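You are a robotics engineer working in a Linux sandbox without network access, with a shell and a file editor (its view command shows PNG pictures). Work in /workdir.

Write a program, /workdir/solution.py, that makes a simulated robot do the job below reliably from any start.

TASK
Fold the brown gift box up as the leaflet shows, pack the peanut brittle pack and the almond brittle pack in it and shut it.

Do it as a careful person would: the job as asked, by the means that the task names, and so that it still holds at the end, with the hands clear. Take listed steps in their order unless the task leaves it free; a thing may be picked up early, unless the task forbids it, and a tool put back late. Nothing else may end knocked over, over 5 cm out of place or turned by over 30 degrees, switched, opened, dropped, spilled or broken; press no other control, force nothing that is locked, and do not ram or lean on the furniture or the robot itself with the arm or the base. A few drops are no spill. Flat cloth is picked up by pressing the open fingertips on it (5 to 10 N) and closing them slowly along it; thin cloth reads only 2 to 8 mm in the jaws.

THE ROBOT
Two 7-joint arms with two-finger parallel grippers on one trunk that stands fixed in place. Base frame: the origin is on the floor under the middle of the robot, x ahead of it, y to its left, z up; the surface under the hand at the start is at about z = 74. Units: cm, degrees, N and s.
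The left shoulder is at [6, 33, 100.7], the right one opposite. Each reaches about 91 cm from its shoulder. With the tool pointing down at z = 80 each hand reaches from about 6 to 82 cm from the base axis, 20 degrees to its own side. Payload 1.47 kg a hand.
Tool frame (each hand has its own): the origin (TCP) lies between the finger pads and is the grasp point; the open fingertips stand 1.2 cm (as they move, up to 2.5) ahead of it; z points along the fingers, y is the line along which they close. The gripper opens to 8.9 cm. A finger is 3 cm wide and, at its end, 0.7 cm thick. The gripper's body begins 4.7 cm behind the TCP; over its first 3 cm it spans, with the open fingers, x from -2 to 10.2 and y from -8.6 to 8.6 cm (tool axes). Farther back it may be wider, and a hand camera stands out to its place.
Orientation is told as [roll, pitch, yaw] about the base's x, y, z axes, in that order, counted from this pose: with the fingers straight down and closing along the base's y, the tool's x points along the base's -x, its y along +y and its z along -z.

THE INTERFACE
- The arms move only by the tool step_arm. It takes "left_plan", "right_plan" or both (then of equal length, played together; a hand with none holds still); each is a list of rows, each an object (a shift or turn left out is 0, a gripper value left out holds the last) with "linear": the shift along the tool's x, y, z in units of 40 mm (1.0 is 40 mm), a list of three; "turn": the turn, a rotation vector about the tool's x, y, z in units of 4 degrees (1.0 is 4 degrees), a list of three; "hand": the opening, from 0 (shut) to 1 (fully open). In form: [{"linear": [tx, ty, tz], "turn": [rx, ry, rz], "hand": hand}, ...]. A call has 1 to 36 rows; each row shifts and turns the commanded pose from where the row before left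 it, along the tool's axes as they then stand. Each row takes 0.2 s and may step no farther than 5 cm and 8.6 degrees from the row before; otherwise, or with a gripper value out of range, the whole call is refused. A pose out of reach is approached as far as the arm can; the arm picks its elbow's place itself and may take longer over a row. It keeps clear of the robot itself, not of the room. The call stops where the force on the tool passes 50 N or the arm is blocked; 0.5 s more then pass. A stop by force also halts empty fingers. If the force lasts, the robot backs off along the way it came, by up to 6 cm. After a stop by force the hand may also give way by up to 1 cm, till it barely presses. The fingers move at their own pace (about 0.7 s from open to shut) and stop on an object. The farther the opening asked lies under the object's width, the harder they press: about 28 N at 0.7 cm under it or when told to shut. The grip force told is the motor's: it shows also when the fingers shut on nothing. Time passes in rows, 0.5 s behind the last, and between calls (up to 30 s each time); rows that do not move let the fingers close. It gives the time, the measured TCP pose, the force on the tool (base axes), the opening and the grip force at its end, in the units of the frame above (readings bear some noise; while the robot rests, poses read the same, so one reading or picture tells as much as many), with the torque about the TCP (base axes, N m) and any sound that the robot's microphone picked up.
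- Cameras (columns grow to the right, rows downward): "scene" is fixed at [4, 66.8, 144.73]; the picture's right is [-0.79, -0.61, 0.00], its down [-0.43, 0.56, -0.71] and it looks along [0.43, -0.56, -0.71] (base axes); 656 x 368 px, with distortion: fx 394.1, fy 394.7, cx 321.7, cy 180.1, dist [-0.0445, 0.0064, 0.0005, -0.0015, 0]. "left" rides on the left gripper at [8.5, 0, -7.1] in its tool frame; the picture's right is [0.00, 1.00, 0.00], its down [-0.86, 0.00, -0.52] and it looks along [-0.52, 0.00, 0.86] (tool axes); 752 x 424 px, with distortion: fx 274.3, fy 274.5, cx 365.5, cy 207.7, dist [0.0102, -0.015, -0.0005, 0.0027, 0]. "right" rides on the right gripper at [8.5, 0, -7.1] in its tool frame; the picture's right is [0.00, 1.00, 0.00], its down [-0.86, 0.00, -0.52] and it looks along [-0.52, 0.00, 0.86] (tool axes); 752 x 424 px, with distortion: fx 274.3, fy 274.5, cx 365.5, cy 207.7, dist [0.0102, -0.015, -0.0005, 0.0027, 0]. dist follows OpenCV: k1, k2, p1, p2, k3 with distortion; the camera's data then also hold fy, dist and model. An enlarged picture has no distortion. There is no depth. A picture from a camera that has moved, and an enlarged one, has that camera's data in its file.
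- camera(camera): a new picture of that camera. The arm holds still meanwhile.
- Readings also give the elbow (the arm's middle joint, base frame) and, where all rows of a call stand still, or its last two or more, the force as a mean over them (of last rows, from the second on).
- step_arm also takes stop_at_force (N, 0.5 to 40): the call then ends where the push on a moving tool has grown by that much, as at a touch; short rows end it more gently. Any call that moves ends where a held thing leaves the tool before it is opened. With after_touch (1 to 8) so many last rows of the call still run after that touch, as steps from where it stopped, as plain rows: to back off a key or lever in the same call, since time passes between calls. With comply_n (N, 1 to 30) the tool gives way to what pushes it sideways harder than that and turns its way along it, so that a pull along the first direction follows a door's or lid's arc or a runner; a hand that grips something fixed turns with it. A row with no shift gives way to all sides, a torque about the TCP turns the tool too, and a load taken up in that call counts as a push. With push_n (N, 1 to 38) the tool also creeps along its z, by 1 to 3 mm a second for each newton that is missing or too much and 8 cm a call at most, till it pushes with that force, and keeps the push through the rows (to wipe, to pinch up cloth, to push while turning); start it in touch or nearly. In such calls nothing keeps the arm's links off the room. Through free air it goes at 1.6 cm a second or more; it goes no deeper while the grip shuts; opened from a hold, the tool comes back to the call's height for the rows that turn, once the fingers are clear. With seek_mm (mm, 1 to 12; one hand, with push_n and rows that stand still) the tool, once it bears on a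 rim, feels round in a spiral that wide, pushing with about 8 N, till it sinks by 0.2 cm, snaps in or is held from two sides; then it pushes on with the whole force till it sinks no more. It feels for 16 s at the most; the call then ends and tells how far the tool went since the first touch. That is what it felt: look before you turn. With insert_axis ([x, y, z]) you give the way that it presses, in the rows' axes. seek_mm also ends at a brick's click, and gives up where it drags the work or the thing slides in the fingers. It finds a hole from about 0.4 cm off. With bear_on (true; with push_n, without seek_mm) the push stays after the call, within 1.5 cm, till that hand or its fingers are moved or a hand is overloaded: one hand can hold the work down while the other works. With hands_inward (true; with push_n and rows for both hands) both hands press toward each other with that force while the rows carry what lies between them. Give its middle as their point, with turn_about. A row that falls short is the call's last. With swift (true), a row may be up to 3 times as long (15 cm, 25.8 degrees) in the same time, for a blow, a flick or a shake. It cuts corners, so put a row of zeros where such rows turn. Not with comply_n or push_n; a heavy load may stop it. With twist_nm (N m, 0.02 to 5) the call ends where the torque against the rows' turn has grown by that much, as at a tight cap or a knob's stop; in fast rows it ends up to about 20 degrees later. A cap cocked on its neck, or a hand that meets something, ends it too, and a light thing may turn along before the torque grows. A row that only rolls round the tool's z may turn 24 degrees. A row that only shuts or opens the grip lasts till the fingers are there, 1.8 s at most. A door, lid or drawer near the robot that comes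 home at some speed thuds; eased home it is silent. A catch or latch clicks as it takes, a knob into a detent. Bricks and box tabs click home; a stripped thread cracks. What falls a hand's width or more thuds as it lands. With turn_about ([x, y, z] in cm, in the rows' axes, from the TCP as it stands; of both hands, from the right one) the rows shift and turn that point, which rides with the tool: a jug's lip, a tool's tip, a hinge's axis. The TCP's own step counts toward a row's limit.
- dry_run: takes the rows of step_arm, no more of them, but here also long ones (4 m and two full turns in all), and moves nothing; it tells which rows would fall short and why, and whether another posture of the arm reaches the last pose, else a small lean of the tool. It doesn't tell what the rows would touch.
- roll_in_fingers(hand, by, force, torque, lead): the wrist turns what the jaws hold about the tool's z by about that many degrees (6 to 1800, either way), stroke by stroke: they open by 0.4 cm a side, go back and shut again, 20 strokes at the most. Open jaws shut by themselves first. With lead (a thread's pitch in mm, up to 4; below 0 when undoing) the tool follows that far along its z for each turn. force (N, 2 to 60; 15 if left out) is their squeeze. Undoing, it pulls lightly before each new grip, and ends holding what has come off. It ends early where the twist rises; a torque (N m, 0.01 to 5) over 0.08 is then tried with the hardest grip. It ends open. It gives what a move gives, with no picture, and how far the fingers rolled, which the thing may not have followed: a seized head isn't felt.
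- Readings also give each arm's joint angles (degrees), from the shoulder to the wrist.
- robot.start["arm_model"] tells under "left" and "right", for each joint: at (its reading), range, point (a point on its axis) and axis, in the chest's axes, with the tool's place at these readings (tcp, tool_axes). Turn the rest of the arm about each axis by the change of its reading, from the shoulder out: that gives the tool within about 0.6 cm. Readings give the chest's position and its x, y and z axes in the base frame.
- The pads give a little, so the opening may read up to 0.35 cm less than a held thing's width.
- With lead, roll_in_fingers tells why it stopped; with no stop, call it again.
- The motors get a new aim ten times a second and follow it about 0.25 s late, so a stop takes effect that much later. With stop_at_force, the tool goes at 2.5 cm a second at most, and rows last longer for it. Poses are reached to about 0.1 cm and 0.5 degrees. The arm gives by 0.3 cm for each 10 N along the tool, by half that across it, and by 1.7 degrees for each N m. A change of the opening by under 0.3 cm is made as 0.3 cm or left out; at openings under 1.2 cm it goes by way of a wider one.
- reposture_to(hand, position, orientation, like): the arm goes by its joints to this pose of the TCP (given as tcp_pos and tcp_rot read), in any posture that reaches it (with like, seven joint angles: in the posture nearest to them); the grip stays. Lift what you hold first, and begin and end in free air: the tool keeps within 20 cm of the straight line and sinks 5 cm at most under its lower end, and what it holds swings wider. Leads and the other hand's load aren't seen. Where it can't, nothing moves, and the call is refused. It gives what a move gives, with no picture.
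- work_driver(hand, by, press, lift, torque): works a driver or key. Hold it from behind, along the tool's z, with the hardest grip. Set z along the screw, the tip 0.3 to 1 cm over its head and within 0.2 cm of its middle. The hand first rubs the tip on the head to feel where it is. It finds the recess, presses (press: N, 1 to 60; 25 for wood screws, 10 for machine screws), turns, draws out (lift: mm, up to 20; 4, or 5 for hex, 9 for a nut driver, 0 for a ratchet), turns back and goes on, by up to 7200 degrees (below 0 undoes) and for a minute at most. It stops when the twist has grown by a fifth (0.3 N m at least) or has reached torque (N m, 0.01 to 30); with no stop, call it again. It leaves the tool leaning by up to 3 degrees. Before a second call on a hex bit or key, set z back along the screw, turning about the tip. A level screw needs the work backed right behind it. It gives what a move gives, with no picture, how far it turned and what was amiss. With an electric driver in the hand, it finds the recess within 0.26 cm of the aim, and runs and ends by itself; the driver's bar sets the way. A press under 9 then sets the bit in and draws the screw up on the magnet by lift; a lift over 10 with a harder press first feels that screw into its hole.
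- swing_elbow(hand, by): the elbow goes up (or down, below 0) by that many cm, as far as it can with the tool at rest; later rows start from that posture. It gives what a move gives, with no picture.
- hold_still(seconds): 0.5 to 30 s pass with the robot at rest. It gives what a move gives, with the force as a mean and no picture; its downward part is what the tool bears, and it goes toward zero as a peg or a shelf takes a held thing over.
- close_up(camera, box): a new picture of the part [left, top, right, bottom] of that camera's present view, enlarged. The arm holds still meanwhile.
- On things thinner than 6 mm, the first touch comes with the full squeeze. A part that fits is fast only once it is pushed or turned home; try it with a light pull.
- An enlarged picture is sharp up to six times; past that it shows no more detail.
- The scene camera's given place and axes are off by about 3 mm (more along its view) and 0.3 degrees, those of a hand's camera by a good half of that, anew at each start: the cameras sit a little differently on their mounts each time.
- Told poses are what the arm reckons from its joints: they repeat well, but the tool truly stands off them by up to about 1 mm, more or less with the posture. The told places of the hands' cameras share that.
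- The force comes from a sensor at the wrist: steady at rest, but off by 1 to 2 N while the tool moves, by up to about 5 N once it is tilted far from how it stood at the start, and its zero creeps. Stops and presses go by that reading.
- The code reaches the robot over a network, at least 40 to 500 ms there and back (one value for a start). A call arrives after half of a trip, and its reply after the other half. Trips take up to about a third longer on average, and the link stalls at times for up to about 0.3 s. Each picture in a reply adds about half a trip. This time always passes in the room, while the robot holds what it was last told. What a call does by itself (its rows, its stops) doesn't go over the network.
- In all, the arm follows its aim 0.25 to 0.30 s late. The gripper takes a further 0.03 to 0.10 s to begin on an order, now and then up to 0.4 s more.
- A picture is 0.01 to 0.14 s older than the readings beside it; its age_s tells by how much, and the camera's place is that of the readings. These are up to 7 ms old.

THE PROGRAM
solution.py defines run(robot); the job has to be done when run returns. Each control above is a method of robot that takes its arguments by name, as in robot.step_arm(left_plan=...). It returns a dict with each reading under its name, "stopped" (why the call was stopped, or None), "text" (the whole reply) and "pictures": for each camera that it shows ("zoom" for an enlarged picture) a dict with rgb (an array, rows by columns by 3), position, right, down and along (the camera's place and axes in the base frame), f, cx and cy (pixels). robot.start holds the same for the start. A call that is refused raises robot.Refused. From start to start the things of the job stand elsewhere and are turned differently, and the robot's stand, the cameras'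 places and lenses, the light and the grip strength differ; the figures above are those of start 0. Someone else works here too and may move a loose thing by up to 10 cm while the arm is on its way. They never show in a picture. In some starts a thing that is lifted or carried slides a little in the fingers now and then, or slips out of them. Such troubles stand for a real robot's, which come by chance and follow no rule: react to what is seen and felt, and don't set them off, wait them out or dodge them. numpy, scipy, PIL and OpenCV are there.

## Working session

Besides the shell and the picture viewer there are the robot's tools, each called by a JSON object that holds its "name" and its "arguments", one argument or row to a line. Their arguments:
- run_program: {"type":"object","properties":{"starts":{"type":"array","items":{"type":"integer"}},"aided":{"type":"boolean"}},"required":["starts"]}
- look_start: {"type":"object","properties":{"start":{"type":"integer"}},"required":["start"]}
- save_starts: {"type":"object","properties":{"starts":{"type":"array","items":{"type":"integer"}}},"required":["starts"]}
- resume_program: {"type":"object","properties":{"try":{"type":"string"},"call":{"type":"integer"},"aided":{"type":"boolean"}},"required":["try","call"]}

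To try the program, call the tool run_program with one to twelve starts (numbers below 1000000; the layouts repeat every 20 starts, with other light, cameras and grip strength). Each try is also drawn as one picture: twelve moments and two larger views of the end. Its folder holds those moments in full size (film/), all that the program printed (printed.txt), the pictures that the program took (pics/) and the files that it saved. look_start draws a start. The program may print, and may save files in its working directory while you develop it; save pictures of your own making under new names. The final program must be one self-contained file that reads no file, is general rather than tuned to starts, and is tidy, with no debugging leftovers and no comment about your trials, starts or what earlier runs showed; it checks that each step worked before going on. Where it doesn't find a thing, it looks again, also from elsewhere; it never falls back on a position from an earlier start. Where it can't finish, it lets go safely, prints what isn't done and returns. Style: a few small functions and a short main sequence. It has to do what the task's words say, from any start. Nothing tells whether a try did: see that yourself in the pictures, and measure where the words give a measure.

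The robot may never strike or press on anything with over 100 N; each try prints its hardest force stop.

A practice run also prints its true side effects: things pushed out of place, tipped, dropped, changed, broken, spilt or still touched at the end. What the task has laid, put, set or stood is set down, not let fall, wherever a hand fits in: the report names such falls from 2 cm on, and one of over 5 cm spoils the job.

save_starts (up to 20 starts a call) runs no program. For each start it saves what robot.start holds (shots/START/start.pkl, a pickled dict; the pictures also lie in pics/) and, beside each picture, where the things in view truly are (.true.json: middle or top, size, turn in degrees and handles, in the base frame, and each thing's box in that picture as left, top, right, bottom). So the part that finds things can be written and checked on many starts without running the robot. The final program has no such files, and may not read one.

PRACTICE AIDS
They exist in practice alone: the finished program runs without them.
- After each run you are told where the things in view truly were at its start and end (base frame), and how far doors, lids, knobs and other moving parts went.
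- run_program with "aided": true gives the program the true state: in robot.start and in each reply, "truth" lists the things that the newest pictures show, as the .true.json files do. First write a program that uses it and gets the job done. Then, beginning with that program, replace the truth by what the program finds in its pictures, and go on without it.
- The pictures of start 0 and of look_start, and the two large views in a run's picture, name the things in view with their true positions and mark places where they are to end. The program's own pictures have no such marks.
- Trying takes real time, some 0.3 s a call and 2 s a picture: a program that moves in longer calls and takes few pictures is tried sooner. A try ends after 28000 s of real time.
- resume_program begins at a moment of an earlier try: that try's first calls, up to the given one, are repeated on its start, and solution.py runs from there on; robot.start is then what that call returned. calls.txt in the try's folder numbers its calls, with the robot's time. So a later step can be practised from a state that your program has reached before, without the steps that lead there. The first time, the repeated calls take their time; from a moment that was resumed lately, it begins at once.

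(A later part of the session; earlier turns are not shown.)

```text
truly, parts that move: brown gift box left side turns from 90 (shut) to 0 (open) degrees: 0 at the start, 0 to 0 on the way, 0 at the end; brown gift box left back ear turns from 90 (shut) to 0 (open) degrees: 0 at the start, 0 to 0 on the way, 0 at the end; brown gift box back wall turns from 90 (shut) to 0 (open) degrees: -0 at the start, -0 to -0 on the way, -0 at the end; brown gift box left front ear turns from 90 (shut) to 0 (open) degrees: -0 at the start, -0 to -0 on the way, -0 at the end; brown gift box front wall turns from 90 (shut) to 0 (open) degrees: -0 at the start, -0 to -0 on the way, -0 at the end; brown gift box wall top turns from 90 (shut) to 0 (open) degrees: -0 at the start, -0 to -0 on the way, -0 at the end; brown gift box right side turns from 90 (shut) to 0 (open) degrees: 0 at the start, 0 to 0 on the way, 0 at the end; brown gift box inner wall turns from 90 (shut) to 0 (open) degrees: 0 at the start, 0 to 0 on the way, 0 at the end
[   7.7   27.1   14.    66.7    5.3  115.8 -157. ] [ 16.5 -41.6  -1.3 159.  -15.9  33.6  26.6] ['position', 'right', 'down', 'along', 'f', 'cx', 'cy', 'fy', 'dist', 'model', 'age_s', 'rgb']

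start 3: the program ran to its end; ended at 18 s after 9 calls; force stops 0; side effects: none; picture: runs/062_start3/film.png
truly, at the start (base frame, cm): brown gift box middle [39.5, 5.2, 74.1], turned -113.0 degrees; peanut brittle pack middle [40.6, -27.1, 75.7], turned -55.0 degrees; brown gift box inside top [39.7, 5.1, 74.3], turned -113.0 degrees; almond brittle pack middle [45.9, -34.8, 75.7], turned -55.0 degrees; brown gift box left side middle [43.9, 15.2, 74.1], turned to 0.0 degrees (shut 90.0, open 0.0); brown gift box left back ear middle [52.9, 11.3, 74.1], turned to 0.0 degrees (shut 90.0, open 0.0); brown gift box back wall middle [48.7, 1.3, 74.1], turned to -0.0 degrees (shut 90.0, open 0.0); brown gift box left front ear middle [34.5, 19.2, 74.1], turned to -0.0 degrees (shut 90.0, open 0.0); brown gift box front wall middle [30.4, 9.1, 74.1], turned to -0.0 degrees (shut 90.0, open 0.0); brown gift box wall top middle [28.0, 10.2, 74.1], turned to -0.0 degrees (shut 90.0, open 0.0); brown gift box left lid wing middle [61.5, 6.6, 74.1], turned to 0.0 degrees (shut 90.0, open 0.0); brown gift box lid middle [57.3, -2.4, 74.1], turned to -0.0 degrees (shut 90.0, open 0.0); brown gift box right side middle [35.2, -4.8, 74.1], turned to 0.0 degrees (shut 90.0, open 0.0); brown gift box inner wall middle [25.7, 11.2, 74.1], turned to -0.0 degrees (shut 90.0, open 0.0); brown gift box right back ear middle [44.3, -8.7, 74.1], turned to 0.0 degrees (shut 90.0, open 0.0); brittle board middle [43.3, -31.0, 74.4], turned -55.0 degrees
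truly, at the end (base frame, cm): brown gift box middle [39.5, 5.2, 74.1], turned -113.0 degrees; peanut brittle pack middle [40.6, -27.1, 75.7], turned -55.0 degrees; brown gift box inside top [39.7, 5.1, 74.3], turned -113.0 degrees; almond brittle pack middle [45.9, -34.8, 75.7], turned -55.0 degrees; brittle board middle [43.3, -31.0, 74.4], turned -55.0 degrees; brown gift box right back ear middle [44.3, -8.7, 74.1], turned to 0.0 degrees (shut 90.0, open 0.0); brown gift box right lid wing middle [53.6, -11.6, 74.1], turned to 0.0 degrees (shut 90.0, open 0.0); brown gift box left back ear middle [52.9, 11.3, 74.1], turned to 0.0 degrees (shut 90.0, open 0.0); brown gift box left side middle [43.9, 15.2, 74.1], turned to 0.0 degrees (shut 90.0, open 0.0); brown gift box right side middle [35.2, -4.8, 74.1], turned to 0.0 degrees (shut 90.0, open 0.0); brown gift box back wall middle [48.7, 1.3, 74.1], turned to -0.0 degrees (shut 90.0, open 0.0); brown gift box left lid wing middle [61.5, 6.6, 74.1], turned to 0.0 degrees (shut 90.0, open 0.0); brown gift box left front ear middle [34.5, 19.2, 74.1], turned to -0.0 degrees (shut 90.0, open 0.0); brown gift box lid middle [57.3, -2.4, 74.1], turned to -0.0 degrees (shut 90.0, open 0.0); brown gift box front wall middle [30.4, 9.1, 74.1], turned to -0.0 degrees (shut 90.0, open 0.0); brown gift box wall top middle [28.0, 10.2, 74.1], turned to -0.0 degrees (shut 90.0, open 0.0)
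truly, parts that move: brown gift box left side turns from 90 (shut) to 0 (open) degrees: 0 at the start, 0 to 0 on the way, 0 at the end; brown gift box left back ear turns from 90 (shut) to 0 (open) degrees: 0 at the start, 0 to 0 on the way, 0 at the end; brown gift box back wall turns from 90 (shut) to 0 (open) degrees: -0 at the start, -0 to -0 on the way, -0 at the end; brown gift box left front ear turns from 90 (shut) to 0 (open) degrees: -0 at the start, -0 to -0 on the way, -0 at the end; brown gift box front wall turns from 90 (shut) to 0 (open) degrees: -0 at the start, -0 to -0 on the way, -0 at the end; brown gift box wall top turns from 90 (shut) to 0 (open) degrees: -0 at the start, -0 to -0 on the way, -0 at the end; brown gift box left lid wing turns from 90 (shut) to 0 (open) degrees: 0 at the start, 0 to 0 on the way, 0 at the end; brown gift box lid turns from 90 (shut) to 0 (open) degrees: -0 at the start, -0 to -0 on the way, -0 at the end
[   5.8   27.3   16.8   66.8    4.5  115.6 -156.2] [ 17.1 -41.7  -2.  158.9 -16.3  33.8  26.3] ['position', 'right', 'down', 'along', 'f', 'cx', 'cy', 'fy', 'dist', 'model', 'age_s', 'rgb']

start 5: the program ran to its end; ended at 16 s after 9 calls; force stops 0; side effects: none; picture: runs/062_start5/film.png
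truly, at the start (base frame, cm): brown gift box middle [41.3, 13.8, 74.1], turned 9.0 degrees; peanut brittle pack middle [50.2, -24.5, 75.7], turned 135.0 degrees; brown gift box inside top [41.2, 14.0, 74.3], turned 9.0 degrees; almond brittle pack middle [43.5, -17.9, 75.7], turned 135.0 degrees; brittle board middle [46.8, -21.2, 74.4], turned 135.0 degrees; brown gift box back wall middle [39.6, 23.6, 74.1], turned to -0.0 degrees (shut 90.0, open 0.0); brown gift box right side middle [52.0, 15.6, 74.1], turned to 0.0 degrees (shut 90.0, open 0.0); brown gift box right back ear middle [50.4, 25.3, 74.1], turned to 0.0 degrees (shut 90.0, open 0.0); brown gift box front wall middle [42.9, 4.0, 74.1], turned to -0.0 degrees (shut 90.0, open 0.0); brown gift box left side middle [30.5, 12.0, 74.1], turned to 0.0 degrees (shut 90.0, open 0.0); brown gift box inner wall middle [43.7, -1.0, 74.1], turned to 0.0 degrees (shut 90.0, open 0.0); brown gift box left back ear middle [28.9, 21.8, 74.1], turned to 0.0 degrees (shut 90.0, open 0.0); brown gift box wall top middle [43.3, 1.5, 74.1], turned to -0.0 degrees (shut 90.0, open 0.0); brown gift box right front ear middle [53.7, 5.6, 74.1], turned to -0.0 degrees (shut 90.0, open 0.0); brown gift box lid middle [38.1, 32.9, 74.1], turned to 0.0 degrees (shut 90.0, open 0.0); brown gift box left front ear middle [32.2, 2.0, 74.1], turned to -0.0 degrees (shut 90.0, open 0.0)
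truly, at the end (base frame, cm): brown gift box middle [41.3, 13.8, 74.1], turned 9.0 degrees; peanut brittle pack middle [50.2, -24.5, 75.7], turned 135.0 degrees; brown gift box inside top [41.2, 14.0, 74.3], turned 9.0 degrees; almond brittle pack middle [43.5, -17.9, 75.7], turned 135.0 degrees; brittle board middle [46.8, -21.2, 74.4], turned 135.0 degrees; brown gift box right side middle [52.0, 15.6, 74.1], turned to 0.0 degrees (shut 90.0, open 0.0); brown gift box right front ear middle [53.7, 5.6, 74.1], turned to -0.0 degrees (shut 90.0, open 0.0); brown gift box right back ear middle [50.4, 25.3, 74.1], turned to 0.0 degrees (shut 90.0, open 0.0); brown gift box front wall middle [42.9, 4.0, 74.1], turned to -0.0 degrees (shut 90.0, open 0.0); brown gift box back wall middle [39.6, 23.6, 74.1], turned to -0.0 degrees (shut 90.0, open 0.0); brown gift box wall top middle [43.3, 1.5, 74.1], turned to -0.0 degrees (shut 90.0, open 0.0); brown gift box inner wall middle [43.7, -1.0, 74.1], turned to 0.0 degrees (shut 90.0, open 0.0); brown gift box left side middle [30.5, 12.0, 74.1], turned to 0.0 degrees (shut 90.0, open 0.0); brown gift box right lid wing middle [47.8, 34.8, 74.1], turned to 0.0 degrees (shut 90.0, open 0.0); brown gift box lid middle [38.1, 32.9, 74.1], turned to 0.0 degrees (shut 90.0, open 0.0); brown gift box left front ear middle [32.2, 2.0, 74.1], turned to -0.0 degrees (shut 90.0, open 0.0)
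truly, parts that move: brown gift box back wall turns from 90 (shut) to 0 (open) degrees: -0 at the start, -0 to -0 on the way, -0 at the end; brown gift box right side turns from 90 (shut) to 0 (open) degrees: 0 at the start, 0 to 0 on the way, 0 at the end; brown gift box right back ear turns from 90 (shut) to 0 (open) degrees: 0 at the start, 0 to 0 on the way, 0 at the end; brown gift box front wall turns from 90 (shut) to 0 (open) degrees: -0 at the start, -0 to -0 on the way, -0 at the end; brown gift box left side turns from 90 (shut) to 0 (open) degrees: 0 at the start, 0 to 0 on the way, 0 at the end; brown gift box inner wall turns from 90 (shut) to 0 (open) degrees: 0 at the start, 0 to 0 on the way, 0 at the end; brown gift box left back ear turns from 90 (shut) to 0 (open) degrees: 0 at the start, 0 to 0 on the way, 0 at the end; brown gift box wall top turns from 90 (shut) to 0 (open) degrees: -0 at the start, -0 to -0 on the way, -0 at the end
[   5.7   27.5   16.9   66.4    4.5  115.7 -156.2] [ 16.4 -41.9  -1.3 159.1 -15.8  33.8  26.2] ['position', 'right', 'down', 'along', 'f', 'cx', 'cy', 'fy', 'dist', 'model', 'age_s', 'rgb']

start 6: the program ran to its end; ended at 18 s after 9 calls; force stops 0; side effects: none; picture: runs/062_start6/film.png
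truly, at the start (base frame, cm): brown gift box middle [46.4, 14.7, 74.1], turned -54.0 degrees; peanut brittle pack middle [49.2, -19.1, 75.7], turned -139.0 degrees; brown gift box inside top [46.5, 14.8, 74.3], turned -54.0 degrees; almond brittle pack middle [42.1, -25.3, 75.7], turned -139.0 degrees; brown gift box back wall middle [54.4, 20.6, 74.1], turned to -0.0 degrees (shut 90.0, open 0.0); brown gift box right back ear middle [60.8, 11.7, 74.1], turned to 0.0 degrees (shut 90.0, open 0.0); brown gift box lid middle [62.0, 26.1, 74.1], turned to 0.0 degrees (shut 90.0, open 0.0); brown gift box right side middle [52.8, 5.9, 74.1], turned to 0.0 degrees (shut 90.0, open 0.0); brown gift box right lid wing middle [68.1, 18.2, 74.1], turned to 0.0 degrees (shut 90.0, open 0.0); brown gift box left back ear middle [47.9, 29.3, 74.1], turned to 0.0 degrees (shut 90.0, open 0.0); brown gift box left side middle [39.9, 23.5, 74.1], turned to 0.0 degrees (shut 90.0, open 0.0); brown gift box left lid wing middle [56.4, 34.3, 74.1], turned to 0.0 degrees (shut 90.0, open 0.0); brittle board middle [45.6, -22.2, 74.4], turned -139.0 degrees; brown gift box front wall middle [38.3, 8.9, 74.1], turned to -0.0 degrees (shut 90.0, open 0.0); brown gift box lid flap middle [69.2, 31.4, 74.1], turned to 0.0 degrees (shut 90.0, open 0.0); brown gift box right front ear middle [44.6, -0.1, 74.1], turned to -0.0 degrees (shut 90.0, open 0.0)
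truly, at the end (base frame, cm): brown gift box middle [46.4, 14.7, 74.1], turned -54.0 degrees; peanut brittle pack middle [49.2, -19.1, 75.7], turned -139.0 degrees; brown gift box inside top [46.5, 14.8, 74.3], turned -54.0 degrees; almond brittle pack middle [42.1, -25.3, 75.7], turned -139.0 degrees; brittle board middle [45.6, -22.2, 74.4], turned -139.0 degrees; brown gift box back wall middle [54.4, 20.6, 74.1], turned to -0.0 degrees (shut 90.0, open 0.0); brown gift box right side middle [52.8, 5.9, 74.1], turned to 0.0 degrees (shut 90.0, open 0.0); brown gift box right back ear middle [60.8, 11.7, 74.1], turned to 0.0 degrees (shut 90.0, open 0.0); brown gift box front wall middle [38.3, 8.9, 74.1], turned to -0.0 degrees (shut 90.0, open 0.0); brown gift box left side middle [39.9, 23.5, 74.1], turned to 0.0 degrees (shut 90.0, open 0.0); brown gift box left back ear middle [47.9, 29.3, 74.1], turned to 0.0 degrees (shut 90.0, open 0.0); brown gift box wall top middle [36.3, 7.3, 74.1], turned to -0.0 degrees (shut 90.0, open 0.0); brown gift box right front ear middle [44.6, -0.1, 74.1], turned to -0.0 degrees (shut 90.0, open 0.0); brown gift box lid middle [62.0, 26.1, 74.1], turned to 0.0 degrees (shut 90.0, open 0.0); brown gift box inner wall middle [34.2, 5.8, 74.1], turned to 0.0 degrees (shut 90.0, open 0.0); brown gift box left front ear middle [31.7, 17.5, 74.1], turned to -0.0 degrees (shut 90.0, open 0.0)
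truly, parts that move: brown gift box back wall turns from 90 (shut) to 0 (open) degrees: -0 at the start, -0 to -0 on the way, -0 at the end; brown gift box right back ear turns from 90 (shut) to 0 (open) degrees: 0 at the start, 0 to 0 on the way, 0 at the end; brown gift box lid turns from 90 (shut) to 0 (open) degrees: 0 at the start, 0 to 0 on the way, 0 at the end; brown gift box right side turns from 90 (shut) to 0 (open) degrees: 0 at the start, 0 to 0 on the way, 0 at the end; brown gift box right lid wing turns from 90 (shut) to 0 (open) degrees: 0 at the start, 0 to 0 on the way, 0 at the end; brown gift box left back ear turns from 90 (shut) to 0 (open) degrees: 0 at the start, 0 to 0 on the way, 0 at the end; brown gift box left side turns from 90 (shut) to 0 (open) degrees: 0 at the start, 0 to 0 on the way, 0 at the end; brown gift box left lid wing turns from 90 (shut) to 0 (open) degrees: 0 at the start, 0 to 0 on the way, 0 at the end
[   8.4   27.6   13.1   65.8    5.5  116.2 -157.2] [ 16.7 -41.4  -1.5 158.9 -16.6  33.6  26.8] ['position', 'right', 'down', 'along', 'f', 'cx', 'cy', 'fy', 'dist', 'model', 'age_s', 'rgb']

start 7: the program ran to its end; ended at 18 s after 9 calls; force stops 0; side effects: none; picture: runs/062_start7/film.png
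truly, at the start (base frame, cm): brown gift box middle [47.9, 19.4, 74.1], turned -59.0 degrees; peanut brittle pack middle [55.4, -26.0, 75.7], turned 130.0 degrees; brown gift box inside top [48.1, 19.4, 74.3], turned -59.0 degrees; almond brittle pack middle [49.3, -18.8, 75.7], turned 130.0 degrees; brown gift box front wall middle [39.4, 14.3, 74.1], turned to -0.0 degrees (shut 90.0, open 0.0); brown gift box left side middle [42.4, 28.8, 74.1], turned to 0.0 degrees (shut 90.0, open 0.0); brown gift box wall top middle [37.1, 13.0, 74.1], turned to -0.0 degrees (shut 90.0, open 0.0); brown gift box back wall middle [56.5, 24.4, 74.1], turned to -0.0 degrees (shut 90.0, open 0.0); brown gift box right side middle [53.5, 10.0, 74.1], turned to 0.0 degrees (shut 90.0, open 0.0); brown gift box left front ear middle [33.6, 23.6, 74.1], turned to -0.0 degrees (shut 90.0, open 0.0); brown gift box inner wall middle [35.0, 11.7, 74.1], turned to 0.0 degrees (shut 90.0, open 0.0); brown gift box right front ear middle [44.7, 4.8, 74.1], turned to -0.0 degrees (shut 90.0, open 0.0); brown gift box left back ear middle [50.9, 33.8, 74.1], turned to 0.0 degrees (shut 90.0, open 0.0); brown gift box right back ear middle [62.0, 15.0, 74.1], turned to 0.0 degrees (shut 90.0, open 0.0); brown gift box lid middle [64.5, 29.2, 74.1], turned to 0.0 degrees (shut 90.0, open 0.0); brown gift box left lid wing middle [59.7, 37.9, 74.1], turned to 0.0 degrees (shut 90.0, open 0.0)
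truly, at the end (base frame, cm): brown gift box middle [47.9, 19.4, 74.1], turned -59.0 degrees; peanut brittle pack middle [55.4, -26.0, 75.7], turned 130.0 degrees; brown gift box inside top [48.1, 19.4, 74.3], turned -59.0 degrees; almond brittle pack middle [49.3, -18.8, 75.7], turned 130.0 degrees; brittle board middle [52.4, -22.4, 74.4], turned 130.0 degrees; brown gift box right side middle [53.5, 10.0, 74.1], turned to 0.0 degrees (shut 90.0, open 0.0); brown gift box front wall middle [39.4, 14.3, 74.1], turned to -0.0 degrees (shut 90.0, open 0.0); brown gift box right front ear middle [44.7, 4.8, 74.1], turned to -0.0 degrees (shut 90.0, open 0.0); brown gift box back wall middle [56.5, 24.4, 74.1], turned to -0.0 degrees (shut 90.0, open 0.0); brown gift box right back ear middle [62.0, 15.0, 74.1], turned to 0.0 degrees (shut 90.0, open 0.0); brown gift box wall top middle [37.1, 13.0, 74.1], turned to -0.0 degrees (shut 90.0, open 0.0); brown gift box inner wall middle [35.0, 11.7, 74.1], turned to 0.0 degrees (shut 90.0, open 0.0); brown gift box left side middle [42.4, 28.8, 74.1], turned to 0.0 degrees (shut 90.0, open 0.0); brown gift box left front ear middle [33.6, 23.6, 74.1], turned to -0.0 degrees (shut 90.0, open 0.0); brown gift box left back ear middle [50.9, 33.8, 74.1], turned to 0.0 degrees (shut 90.0, open 0.0); brown gift box lid middle [64.5, 29.2, 74.1], turned to 0.0 degrees (shut 90.0, open 0.0)
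truly, parts that move: brown gift box front wall turns from 90 (shut) to 0 (open) degrees: -0 at the start, -0 to -0 on the way, -0 at the end; brown gift box left side turns from 90 (shut) to 0 (open) degrees: 0 at the start, 0 to 0 on the way, 0 at the end; brown gift box wall top turns from 90 (shut) to 0 (open) degrees: -0 at the start, -0 to -0 on the way, -0 at the end; brown gift box back wall turns from 90 (shut) to 0 (open) degrees: -0 at the start, -0 to -0 on the way, -0 at the end; brown gift box right side turns from 90 (shut) to 0 (open) degrees: 0 at the start, 0 to 0 on the way, 0 at the end; brown gift box left front ear turns from 90 (shut) to 0 (open) degrees: -0 at the start, -0 to -0 on the way, -0 at the end; brown gift box inner wall turns from 90 (shut) to 0 (open) degrees: 0 at the start, 0 to 0 on the way, 0 at the end; brown gift box right front ear turns from 90 (shut) to 0 (open) degrees: -0 at the start, -0 to -0 on the way, -0 at the end
[   5.9   27.5   16.6   66.5    4.5  115.8 -156.4] [ 17.1 -41.7  -2.3 159.  -16.5  33.4  26.3] ['position', 'right', 'down', 'along', 'f', 'cx', 'cy', 'fy', 'dist', 'model', 'age_s', 'rgb']

start 8: the program ran to its end; ended at 19 s after 9 calls; force stops 0; side effects: none; picture: runs/062_start8/film.png
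truly, at the start (base frame, cm): brown gift box middle [49.3, 11.6, 74.1], turned -121.0 degrees; peanut brittle pack middle [41.2, -21.4, 75.7], turned 79.0 degrees; brown gift box inside top [49.4, 11.5, 74.3], turned -121.0 degrees; almond brittle pack middle [42.9, -12.1, 75.7], turned 79.0 degrees; brittle board middle [42.0, -16.8, 74.4], turned 79.0 degrees; brown gift box front wall middle [40.8, 16.8, 74.1], turned to -0.0 degrees (shut 90.0, open 0.0); brown gift box wall top middle [38.6, 18.1, 74.1], turned to -0.0 degrees (shut 90.0, open 0.0); brown gift box inner wall middle [36.4, 19.4, 74.1], turned to 0.0 degrees (shut 90.0, open 0.0); brown gift box left front ear middle [46.2, 26.2, 74.1], turned to -0.0 degrees (shut 90.0, open 0.0); brown gift box right back ear middle [52.1, -2.8, 74.1], turned to 0.0 degrees (shut 90.0, open 0.0); brown gift box left side middle [54.9, 21.0, 74.1], turned to 0.0 degrees (shut 90.0, open 0.0); brown gift box right front ear middle [34.9, 7.6, 74.1], turned to -0.0 degrees (shut 90.0, open 0.0); brown gift box right side middle [43.6, 2.3, 74.1], turned to 0.0 degrees (shut 90.0, open 0.0); brown gift box right lid wing middle [60.9, -7.0, 74.1], turned to 0.0 degrees (shut 90.0, open 0.0); brown gift box back wall middle [57.8, 6.5, 74.1], turned to -0.0 degrees (shut 90.0, open 0.0); brown gift box left back ear middle [63.4, 15.8, 74.1], turned to 0.0 degrees (shut 90.0, open 0.0)
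truly, at the end (base frame, cm): brown gift box middle [49.3, 11.6, 74.1], turned -121.0 degrees; peanut brittle pack middle [41.2, -21.4, 75.7], turned 79.0 degrees; brown gift box inside top [49.4, 11.5, 74.3], turned -121.0 degrees; almond brittle pack middle [42.9, -12.1, 75.7], turned 79.0 degrees; brittle board middle [42.0, -16.8, 74.4], turned 79.0 degrees; brown gift box left side middle [54.9, 21.0, 74.1], turned to 0.0 degrees (shut 90.0, open 0.0); brown gift box front wall middle [40.8, 16.8, 74.1], turned to -0.0 degrees (shut 90.0, open 0.0); brown gift box wall top middle [38.6, 18.1, 74.1], turned to -0.0 degrees (shut 90.0, open 0.0); brown gift box left front ear middle [46.2, 26.2, 74.1], turned to -0.0 degrees (shut 90.0, open 0.0); brown gift box back wall middle [57.8, 6.5, 74.1], turned to -0.0 degrees (shut 90.0, open 0.0); brown gift box left back ear middle [63.4, 15.8, 74.1], turned to 0.0 degrees (shut 90.0, open 0.0); brown gift box inner wall middle [36.4, 19.4, 74.1], turned to 0.0 degrees (shut 90.0, open 0.0); brown gift box right side middle [43.6, 2.3, 74.1], turned to 0.0 degrees (shut 90.0, open 0.0); brown gift box right back ear middle [52.1, -2.8, 74.1], turned to 0.0 degrees (shut 90.0, open 0.0); brown gift box right front ear middle [34.9, 7.6, 74.1], turned to -0.0 degrees (shut 90.0, open 0.0); brown gift box right lid wing middle [60.9, -7.0, 74.1], turned to 0.0 degrees (shut 90.0, open 0.0)
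truly, parts that move: brown gift box front wall turns from 90 (shut) to 0 (open) degrees: -0 at the start, -0 to -0 on the way, -0 at the end; brown gift box wall top turns from 90 (shut) to 0 (open) degrees: -0 at the start, -0 to -0 on the way, -0 at the end; brown gift box inner wall turns from 90 (shut) to 0 (open) degrees: 0 at the start, 0 to 0 on the way, 0 at the end; brown gift box left front ear turns from 90 (shut) to 0 (open) degrees: -0 at the start, -0 to -0 on the way, -0 at the end; brown gift box right back ear turns from 90 (shut) to 0 (open) degrees: 0 at the start, 0 to 0 on the way, 0 at the end; brown gift box left side turns from 90 (shut) to 0 (open) degrees: 0 at the start, 0 to 0 on the way, 0 at the end; brown gift box right front ear turns from 90 (shut) to 0 (open) degrees: -0 at the start, -0 to -0 on the way, -0 at the end; brown gift box right side turns from 90 (shut) to 0 (open) degrees: 0 at the start, 0 to 0 on the way, 0 at the end
[   7.6   27.5   14.1   66.1    5.2  116.1 -156.8] [ 16.2 -41.7  -1.3 159.3 -15.1  33.1  25.4] ['position', 'right', 'down', 'along', 'f', 'cx', 'cy', 'fy', 'dist', 'model', 'age_s', 'rgb']

start 9: the program ran to its end; ended at 17 s after 9 calls; force stops 0; side effects: none; picture: runs/062_start9/film.png
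truly, at the start (base frame, cm): brown gift box middle [47.5, 14.1, 74.1], turned -82.0 degrees; peanut brittle pack middle [49.0, -14.4, 75.7], turned -135.0 degrees; brown gift box inside top [47.7, 14.1, 74.3], turned -82.0 degrees; almond brittle pack middle [42.3, -21.0, 75.7], turned -135.0 degrees; brown gift box left side middle [46.1, 24.9, 74.1], turned to 0.0 degrees (shut 90.0, open 0.0); brown gift box front wall middle [37.7, 12.8, 74.1], turned to -0.0 degrees (shut 90.0, open 0.0); brown gift box left front ear middle [36.0, 23.6, 74.1], turned to -0.0 degrees (shut 90.0, open 0.0); brown gift box wall top middle [35.1, 12.5, 74.1], turned to -0.0 degrees (shut 90.0, open 0.0); brown gift box inner wall middle [32.6, 12.1, 74.1], turned to 0.0 degrees (shut 90.0, open 0.0); brown gift box back wall middle [57.4, 15.4, 74.1], turned to -0.0 degrees (shut 90.0, open 0.0); brown gift box left back ear middle [55.9, 26.2, 74.1], turned to 0.0 degrees (shut 90.0, open 0.0); brittle board middle [45.6, -17.7, 74.4], turned -135.0 degrees; brown gift box right side middle [49.0, 3.3, 74.1], turned to 0.0 degrees (shut 90.0, open 0.0); brown gift box right front ear middle [38.9, 2.0, 74.1], turned to -0.0 degrees (shut 90.0, open 0.0); brown gift box right back ear middle [58.8, 4.6, 74.1], turned to 0.0 degrees (shut 90.0, open 0.0); brown gift box lid middle [66.7, 16.7, 74.1], turned to 0.0 degrees (shut 90.0, open 0.0)
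truly, at the end (base frame, cm): brown gift box middle [47.5, 14.1, 74.1], turned -82.0 degrees; peanut brittle pack middle [49.0, -14.4, 75.7], turned -135.0 degrees; brown gift box inside top [47.7, 14.1, 74.3], turned -82.0 degrees; almond brittle pack middle [42.3, -21.0, 75.7], turned -135.0 degrees; brittle board middle [45.6, -17.7, 74.4], turned -135.0 degrees; brown gift box back wall middle [57.4, 15.4, 74.1], turned to -0.0 degrees (shut 90.0, open 0.0); brown gift box left side middle [46.1, 24.9, 74.1], turned to 0.0 degrees (shut 90.0, open 0.0); brown gift box right side middle [49.0, 3.3, 74.1], turned to 0.0 degrees (shut 90.0, open 0.0); brown gift box front wall middle [37.7, 12.8, 74.1], turned to -0.0 degrees (shut 90.0, open 0.0); brown gift box left back ear middle [55.9, 26.2, 74.1], turned to 0.0 degrees (shut 90.0, open 0.0); brown gift box right back ear middle [58.8, 4.6, 74.1], turned to 0.0 degrees (shut 90.0, open 0.0); brown gift box wall top middle [35.1, 12.5, 74.1], turned to -0.0 degrees (shut 90.0, open 0.0); brown gift box left front ear middle [36.0, 23.6, 74.1], turned to -0.0 degrees (shut 90.0, open 0.0); brown gift box right front ear middle [38.9, 2.0, 74.1], turned to -0.0 degrees (shut 90.0, open 0.0); brown gift box lid middle [66.7, 16.7, 74.1], turned to 0.0 degrees (shut 90.0, open 0.0); brown gift box inner wall middle [32.6, 12.1, 74.1], turned to 0.0 degrees (shut 90.0, open 0.0)
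truly, parts that move: brown gift box left side turns from 90 (shut) to 0 (open) degrees: 0 at the start, 0 to 0 on the way, 0 at the end; brown gift box front wall turns from 90 (shut) to 0 (open) degrees: -0 at the start, -0 to -0 on the way, -0 at the end; brown gift box left front ear turns from 90 (shut) to 0 (open) degrees: -0 at the start, -0 to -0 on the way, -0 at the end; brown gift box wall top turns from 90 (shut) to 0 (open) degrees: -0 at the start, -0 to -0 on the way, -0 at the end; brown gift box inner wall turns from 90 (shut) to 0 (open) degrees: 0 at the start, 0 to 0 on the way, 0 at the end; brown gift box back wall turns from 90 (shut) to 0 (open) degrees: -0 at the start, -0 to -0 on the way, -0 at the end; brown gift box left back ear turns from 90 (shut) to 0 (open) degrees: 0 at the start, 0 to 0 on the way, 0 at the end; brown gift box right side turns from 90 (shut) to 0 (open) degrees: 0 at the start, 0 to 0 on the way, 0 at the end
[   7.4   27.1   14.4   66.7    5.2  115.6 -157. ] [ 16.7 -41.8  -1.6 159.5 -16.8  33.   27. ] ['position', 'right', 'down', 'along', 'f', 'cx', 'cy', 'fy', 'dist', 'model', 'age_s', 'rgb']

start 10: the program ran to its end; ended at 18 s after 9 calls; force stops 0; side effects: none; picture: runs/062_start10/film.png
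truly, at the start (base frame, cm): brown gift box middle [46.4, 16.8, 74.1], turned -144.0 degrees; peanut brittle pack middle [46.9, -26.1, 75.7], turned -92.0 degrees; brown gift box inside top [46.5, 16.7, 74.3], turned -144.0 degrees; almond brittle pack middle [46.6, -35.5, 75.7], turned -92.0 degrees; brown gift box front wall middle [40.6, 24.8, 74.1], turned to -0.0 degrees (shut 90.0, open 0.0); brown gift box wall top middle [39.1, 26.9, 74.1], turned to -0.0 degrees (shut 90.0, open 0.0); brittle board middle [46.7, -30.8, 74.4], turned -92.0 degrees; brown gift box inner wall middle [37.6, 29.0, 74.1], turned to 0.0 degrees (shut 90.0, open 0.0); brown gift box right front ear middle [31.6, 18.6, 74.1], turned to -0.0 degrees (shut 90.0, open 0.0); brown gift box right side middle [37.6, 10.4, 74.1], turned to 0.0 degrees (shut 90.0, open 0.0); brown gift box right lid wing middle [49.9, -4.9, 74.1], turned to 0.0 degrees (shut 90.0, open 0.0); brown gift box left front ear middle [49.3, 31.4, 74.1], turned to -0.0 degrees (shut 90.0, open 0.0); brown gift box left side middle [55.3, 23.2, 74.1], turned to 0.0 degrees (shut 90.0, open 0.0); brown gift box back wall middle [52.2, 8.8, 74.1], turned to -0.0 degrees (shut 90.0, open 0.0); brown gift box right back ear middle [43.4, 2.4, 74.1], turned to 0.0 degrees (shut 90.0, open 0.0); brown gift box left back ear middle [61.0, 15.2, 74.1], turned to 0.0 degrees (shut 90.0, open 0.0)
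truly, at the end (base frame, cm): brown gift box middle [46.4, 16.8, 74.1], turned -144.0 degrees; peanut brittle pack middle [46.9, -26.1, 75.7], turned -92.0 degrees; brown gift box inside top [46.5, 16.7, 74.3], turned -144.0 degrees; almond brittle pack middle [46.6, -35.5, 75.7], turned -92.0 degrees; brittle board middle [46.7, -30.8, 74.4], turned -92.0 degrees; brown gift box back wall middle [52.2, 8.8, 74.1], turned to -0.0 degrees (shut 90.0, open 0.0); brown gift box left side middle [55.3, 23.2, 74.1], turned to 0.0 degrees (shut 90.0, open 0.0); brown gift box right lid wing middle [49.9, -4.9, 74.1], turned to 0.0 degrees (shut 90.0, open 0.0); brown gift box left back ear middle [61.0, 15.2, 74.1], turned to 0.0 degrees (shut 90.0, open 0.0); brown gift box right side middle [37.6, 10.4, 74.1], turned to 0.0 degrees (shut 90.0, open 0.0); brown gift box front wall middle [40.6, 24.8, 74.1], turned to -0.0 degrees (shut 90.0, open 0.0); brown gift box right back ear middle [43.4, 2.4, 74.1], turned to 0.0 degrees (shut 90.0, open 0.0); brown gift box wall top middle [39.1, 26.9, 74.1], turned to -0.0 degrees (shut 90.0, open 0.0); brown gift box lid middle [57.7, 1.1, 74.1], turned to 0.0 degrees (shut 90.0, open 0.0); brown gift box left front ear middle [49.3, 31.4, 74.1], turned to -0.0 degrees (shut 90.0, open 0.0); brown gift box left lid wing middle [65.9, 6.7, 74.1], turned to 0.0 degrees (shut 90.0, open 0.0)
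truly, parts that move: brown gift box front wall turns from 90 (shut) to 0 (open) degrees: -0 at the start, -0 to -0 on the way, -0 at the end; brown gift box wall top turns from 90 (shut) to 0 (open) degrees: -0 at the start, -0 to -0 on the way, -0 at the end; brown gift box inner wall turns from 90 (shut) to 0 (open) degrees: 0 at the start, 0 to 0 on the way, 0 at the end; brown gift box right front ear turns from 90 (shut) to 0 (open) degrees: -0 at the start, -0 to -0 on the way, -0 at the end; brown gift box right side turns from 90 (shut) to 0 (open) degrees: 0 at the start, 0 to 0 on the way, 0 at the end; brown gift box right lid wing turns from 90 (shut) to 0 (open) degrees: 0 at the start, 0 to 0 on the way, 0 at the end; brown gift box left front ear turns from 90 (shut) to 0 (open) degrees: -0 at the start, -0 to -0 on the way, -0 at the end; brown gift box left side turns from 90 (shut) to 0 (open) degrees: 0 at the start, 0 to 0 on the way, 0 at the end
[   7.8   28.1   14.4   65.3    5.   116.6 -157. ] [ 17.1 -41.8  -2.  159.2 -16.9  33.4  27.1] ['position', 'right', 'down', 'along', 'f', 'cx', 'cy', 'fy', 'dist', 'model', 'age_s', 'rgb']

start 11: the program ran to its end; ended at 19 s after 9 calls; force stops 0; side effects: none; picture: runs/062_start11/film.png
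truly, at the start (base frame, cm): brown gift box middle [45.4, 7.2, 74.1], turned 50.0 degrees; peanut brittle pack middle [49.0, -29.5, 75.7], turned 138.0 degrees; brown gift box inside top [45.3, 7.3, 74.3], turned 50.0 degrees; almond brittle pack middle [42.0, -23.3, 75.7], turned 138.0 degrees; brown gift box back wall middle [37.8, 13.6, 74.1], turned to -0.0 degrees (shut 90.0, open 0.0); brown gift box right side middle [52.5, 15.5, 74.1], turned to -0.0 degrees (shut 90.0, open 0.0); brown gift box right back ear middle [44.9, 21.9, 74.1], turned to 0.0 degrees (shut 90.0, open 0.0); brown gift box front wall middle [53.0, 0.8, 74.1], turned to -0.0 degrees (shut 90.0, open 0.0); brown gift box lid middle [30.7, 19.7, 74.1], turned to -0.0 degrees (shut 90.0, open 0.0); brown gift box left side middle [38.3, -1.1, 74.1], turned to 0.0 degrees (shut 90.0, open 0.0); brown gift box left back ear middle [30.8, 5.3, 74.1], turned to 0.0 degrees (shut 90.0, open 0.0); brittle board middle [45.5, -26.4, 74.4], turned 138.0 degrees; brown gift box right lid wing middle [36.8, 27.4, 74.1], turned to 0.0 degrees (shut 90.0, open 0.0); brown gift box right front ear middle [60.2, 8.9, 74.1], turned to -0.0 degrees (shut 90.0, open 0.0); brown gift box wall top middle [54.9, -0.9, 74.1], turned to -0.0 degrees (shut 90.0, open 0.0); brown gift box inner wall middle [56.9, -2.5, 74.1], turned to 0.0 degrees (shut 90.0, open 0.0)
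truly, at the end (base frame, cm): brown gift box middle [45.4, 7.2, 74.1], turned 50.0 degrees; peanut brittle pack middle [49.0, -29.5, 75.7], turned 138.0 degrees; brown gift box inside top [45.3, 7.3, 74.3], turned 50.0 degrees; almond brittle pack middle [42.0, -23.3, 75.7], turned 138.0 degrees; brittle board middle [45.5, -26.4, 74.4], turned 138.0 degrees; brown gift box left front ear middle [46.1, -7.7, 74.1], turned to -0.0 degrees (shut 90.0, open 0.0); brown gift box right side middle [52.5, 15.5, 74.1], turned to -0.0 degrees (shut 90.0, open 0.0); brown gift box right back ear middle [44.9, 21.9, 74.1], turned to 0.0 degrees (shut 90.0, open 0.0); brown gift box back wall middle [37.8, 13.6, 74.1], turned to -0.0 degrees (shut 90.0, open 0.0); brown gift box right front ear middle [60.2, 8.9, 74.1], turned to -0.0 degrees (shut 90.0, open 0.0); brown gift box front wall middle [53.0, 0.8, 74.1], turned to -0.0 degrees (shut 90.0, open 0.0); brown gift box left side middle [38.3, -1.1, 74.1], turned to 0.0 degrees (shut 90.0, open 0.0); brown gift box wall top middle [54.9, -0.9, 74.1], turned to -0.0 degrees (shut 90.0, open 0.0); brown gift box right lid wing middle [36.8, 27.4, 74.1], turned to 0.0 degrees (shut 90.0, open 0.0); brown gift box inner wall middle [56.9, -2.5, 74.1], turned to 0.0 degrees (shut 90.0, open 0.0); brown gift box lid middle [30.7, 19.7, 74.1], turned to -0.0 degrees (shut 90.0, open 0.0)
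truly, parts that move: brown gift box back wall turns from 90 (shut) to 0 (open) degrees: -0 at the start, -0 to -0 on the way, -0 at the end; brown gift box right side turns from 90 (shut) to 0 (open) degrees: -0 at the start, -0 to -0 on the way, -0 at the end; brown gift box right back ear turns from 90 (shut) to 0 (open) degrees: 0 at the start, 0 to 0 on the way, 0 at the end; brown gift box front wall turns from 90 (shut) to 0 (open) degrees: -0 at the start, -0 to -0 on the way, -0 at the end; brown gift box lid turns from 90 (shut) to 0 (open) degrees: -0 at the start, -0 to -0 on the way, -0 at the end; brown gift box left side turns from 90 (shut) to 0 (open) degrees: 0 at the start, 0 to 0 on the way, 0 at the end; brown gift box left back ear turns from 90 (shut) to 0 (open) degrees: 0 at the start, 0 to 0 on the way, 0 at the end; brown gift box right lid wing turns from 90 (shut) to 0 (open) degrees: 0 at the start, 0 to 0 on the way, 0 at the end
[   6.    27.5   16.8   66.4    4.3  115.9 -156.2] [ 16.4 -41.8  -1.4 159.1 -15.8  33.4  25.9] ['position', 'right', 'down', 'along', 'f', 'cx', 'cy', 'fy', 'dist', 'model', 'age_s', 'rgb']

start 12: the program ran to its end; ended at 19 s after 9 calls; force stops 0; side effects: none; picture: runs/062_start12/film.png
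truly, at the start (base frame, cm): brown gift box middle [51.1, 19.7, 74.1], turned -54.0 degrees; peanut brittle pack middle [49.3, -14.0, 75.7], turned -115.0 degrees; brown gift box inside top [51.2, 19.8, 74.3], turned -54.0 degrees; almond brittle pack middle [45.3, -22.6, 75.7], turned -115.0 degrees; brown gift box front wall middle [43.1, 13.8, 74.1], turned to -0.0 degrees (shut 90.0, open 0.0); brown gift box wall top middle [41.0, 12.3, 74.1], turned to -0.0 degrees (shut 90.0, open 0.0); brown gift box inner wall middle [38.9, 10.7, 74.1], turned to 0.0 degrees (shut 90.0, open 0.0); brown gift box left front ear middle [36.4, 22.4, 74.1], turned to -0.0 degrees (shut 90.0, open 0.0); brown gift box left side middle [44.6, 28.5, 74.1], turned to 0.0 degrees (shut 90.0, open 0.0); brown gift box right front ear middle [49.3, 4.8, 74.1], turned to -0.0 degrees (shut 90.0, open 0.0); brown gift box right side middle [57.5, 10.8, 74.1], turned to 0.0 degrees (shut 90.0, open 0.0); brittle board middle [47.3, -18.3, 74.4], turned -115.0 degrees; brown gift box back wall middle [59.1, 25.5, 74.1], turned to -0.0 degrees (shut 90.0, open 0.0); brown gift box left back ear middle [52.6, 34.3, 74.1], turned to 0.0 degrees (shut 90.0, open 0.0); brown gift box right back ear middle [65.5, 16.7, 74.1], turned to 0.0 degrees (shut 90.0, open 0.0); brown gift box lid middle [66.7, 31.1, 74.1], turned to 0.0 degrees (shut 90.0, open 0.0)
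truly, at the end (base frame, cm): brown gift box middle [51.1, 19.7, 74.1], turned -54.0 degrees; peanut brittle pack middle [49.3, -14.0, 75.7], turned -115.0 degrees; brown gift box inside top [51.2, 19.8, 74.3], turned -54.0 degrees; almond brittle pack middle [45.3, -22.6, 75.7], turned -115.0 degrees; brittle board middle [47.3, -18.3, 74.4], turned -115.0 degrees; brown gift box front wall middle [43.1, 13.8, 74.1], turned to -0.0 degrees (shut 90.0, open 0.0); brown gift box right side middle [57.5, 10.8, 74.1], turned to 0.0 degrees (shut 90.0, open 0.0); brown gift box wall top middle [41.0, 12.3, 74.1], turned to -0.0 degrees (shut 90.0, open 0.0); brown gift box right front ear middle [49.3, 4.8, 74.1], turned to -0.0 degrees (shut 90.0, open 0.0); brown gift box inner wall middle [38.9, 10.7, 74.1], turned to 0.0 degrees (shut 90.0, open 0.0); brown gift box back wall middle [59.1, 25.5, 74.1], turned to -0.0 degrees (shut 90.0, open 0.0); brown gift box left side middle [44.6, 28.5, 74.1], turned to 0.0 degrees (shut 90.0, open 0.0); brown gift box left front ear middle [36.4, 22.4, 74.1], turned to -0.0 degrees (shut 90.0, open 0.0); brown gift box right back ear middle [65.5, 16.7, 74.1], turned to 0.0 degrees (shut 90.0, open 0.0); brown gift box left back ear middle [52.6, 34.3, 74.1], turned to 0.0 degrees (shut 90.0, open 0.0); brown gift box lid middle [66.7, 31.1, 74.1], turned to 0.0 degrees (shut 90.0, open 0.0)
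truly, parts that move: brown gift box front wall turns from 90 (shut) to 0 (open) degrees: -0 at the start, -0 to -0 on the way, -0 at the end; brown gift box wall top turns from 90 (shut) to 0 (open) degrees: -0 at the start, -0 to -0 on the way, -0 at the end; brown gift box inner wall turns from 90 (shut) to 0 (open) degrees: 0 at the start, 0 to 0 on the way, 0 at the end; brown gift box left front ear turns from 90 (shut) to 0 (open) degrees: -0 at the start, -0 to -0 on the way, -0 at the end; brown gift box left side turns from 90 (shut) to 0 (open) degrees: 0 at the start, 0 to 0 on the way, 0 at the end; brown gift box right front ear turns from 90 (shut) to 0 (open) degrees: -0 at the start, -0 to -0 on the way, -0 at the end; brown gift box right side turns from 90 (shut) to 0 (open) degrees: 0 at the start, 0 to 0 on the way, 0 at the end; brown gift box back wall turns from 90 (shut) to 0 (open) degrees: -0 at the start, -0 to -0 on the way, -0 at the end
[   7.9   27.5   14.1   66.1    4.9  116.2 -156.8] [ 17.1 -41.8  -2.1 158.9 -16.7  33.7  26.5] ['position', 'right', 'down', 'along', 'f', 'cx', 'cy', 'fy', 'dist', 'model', 'age_s', 'rgb']
```

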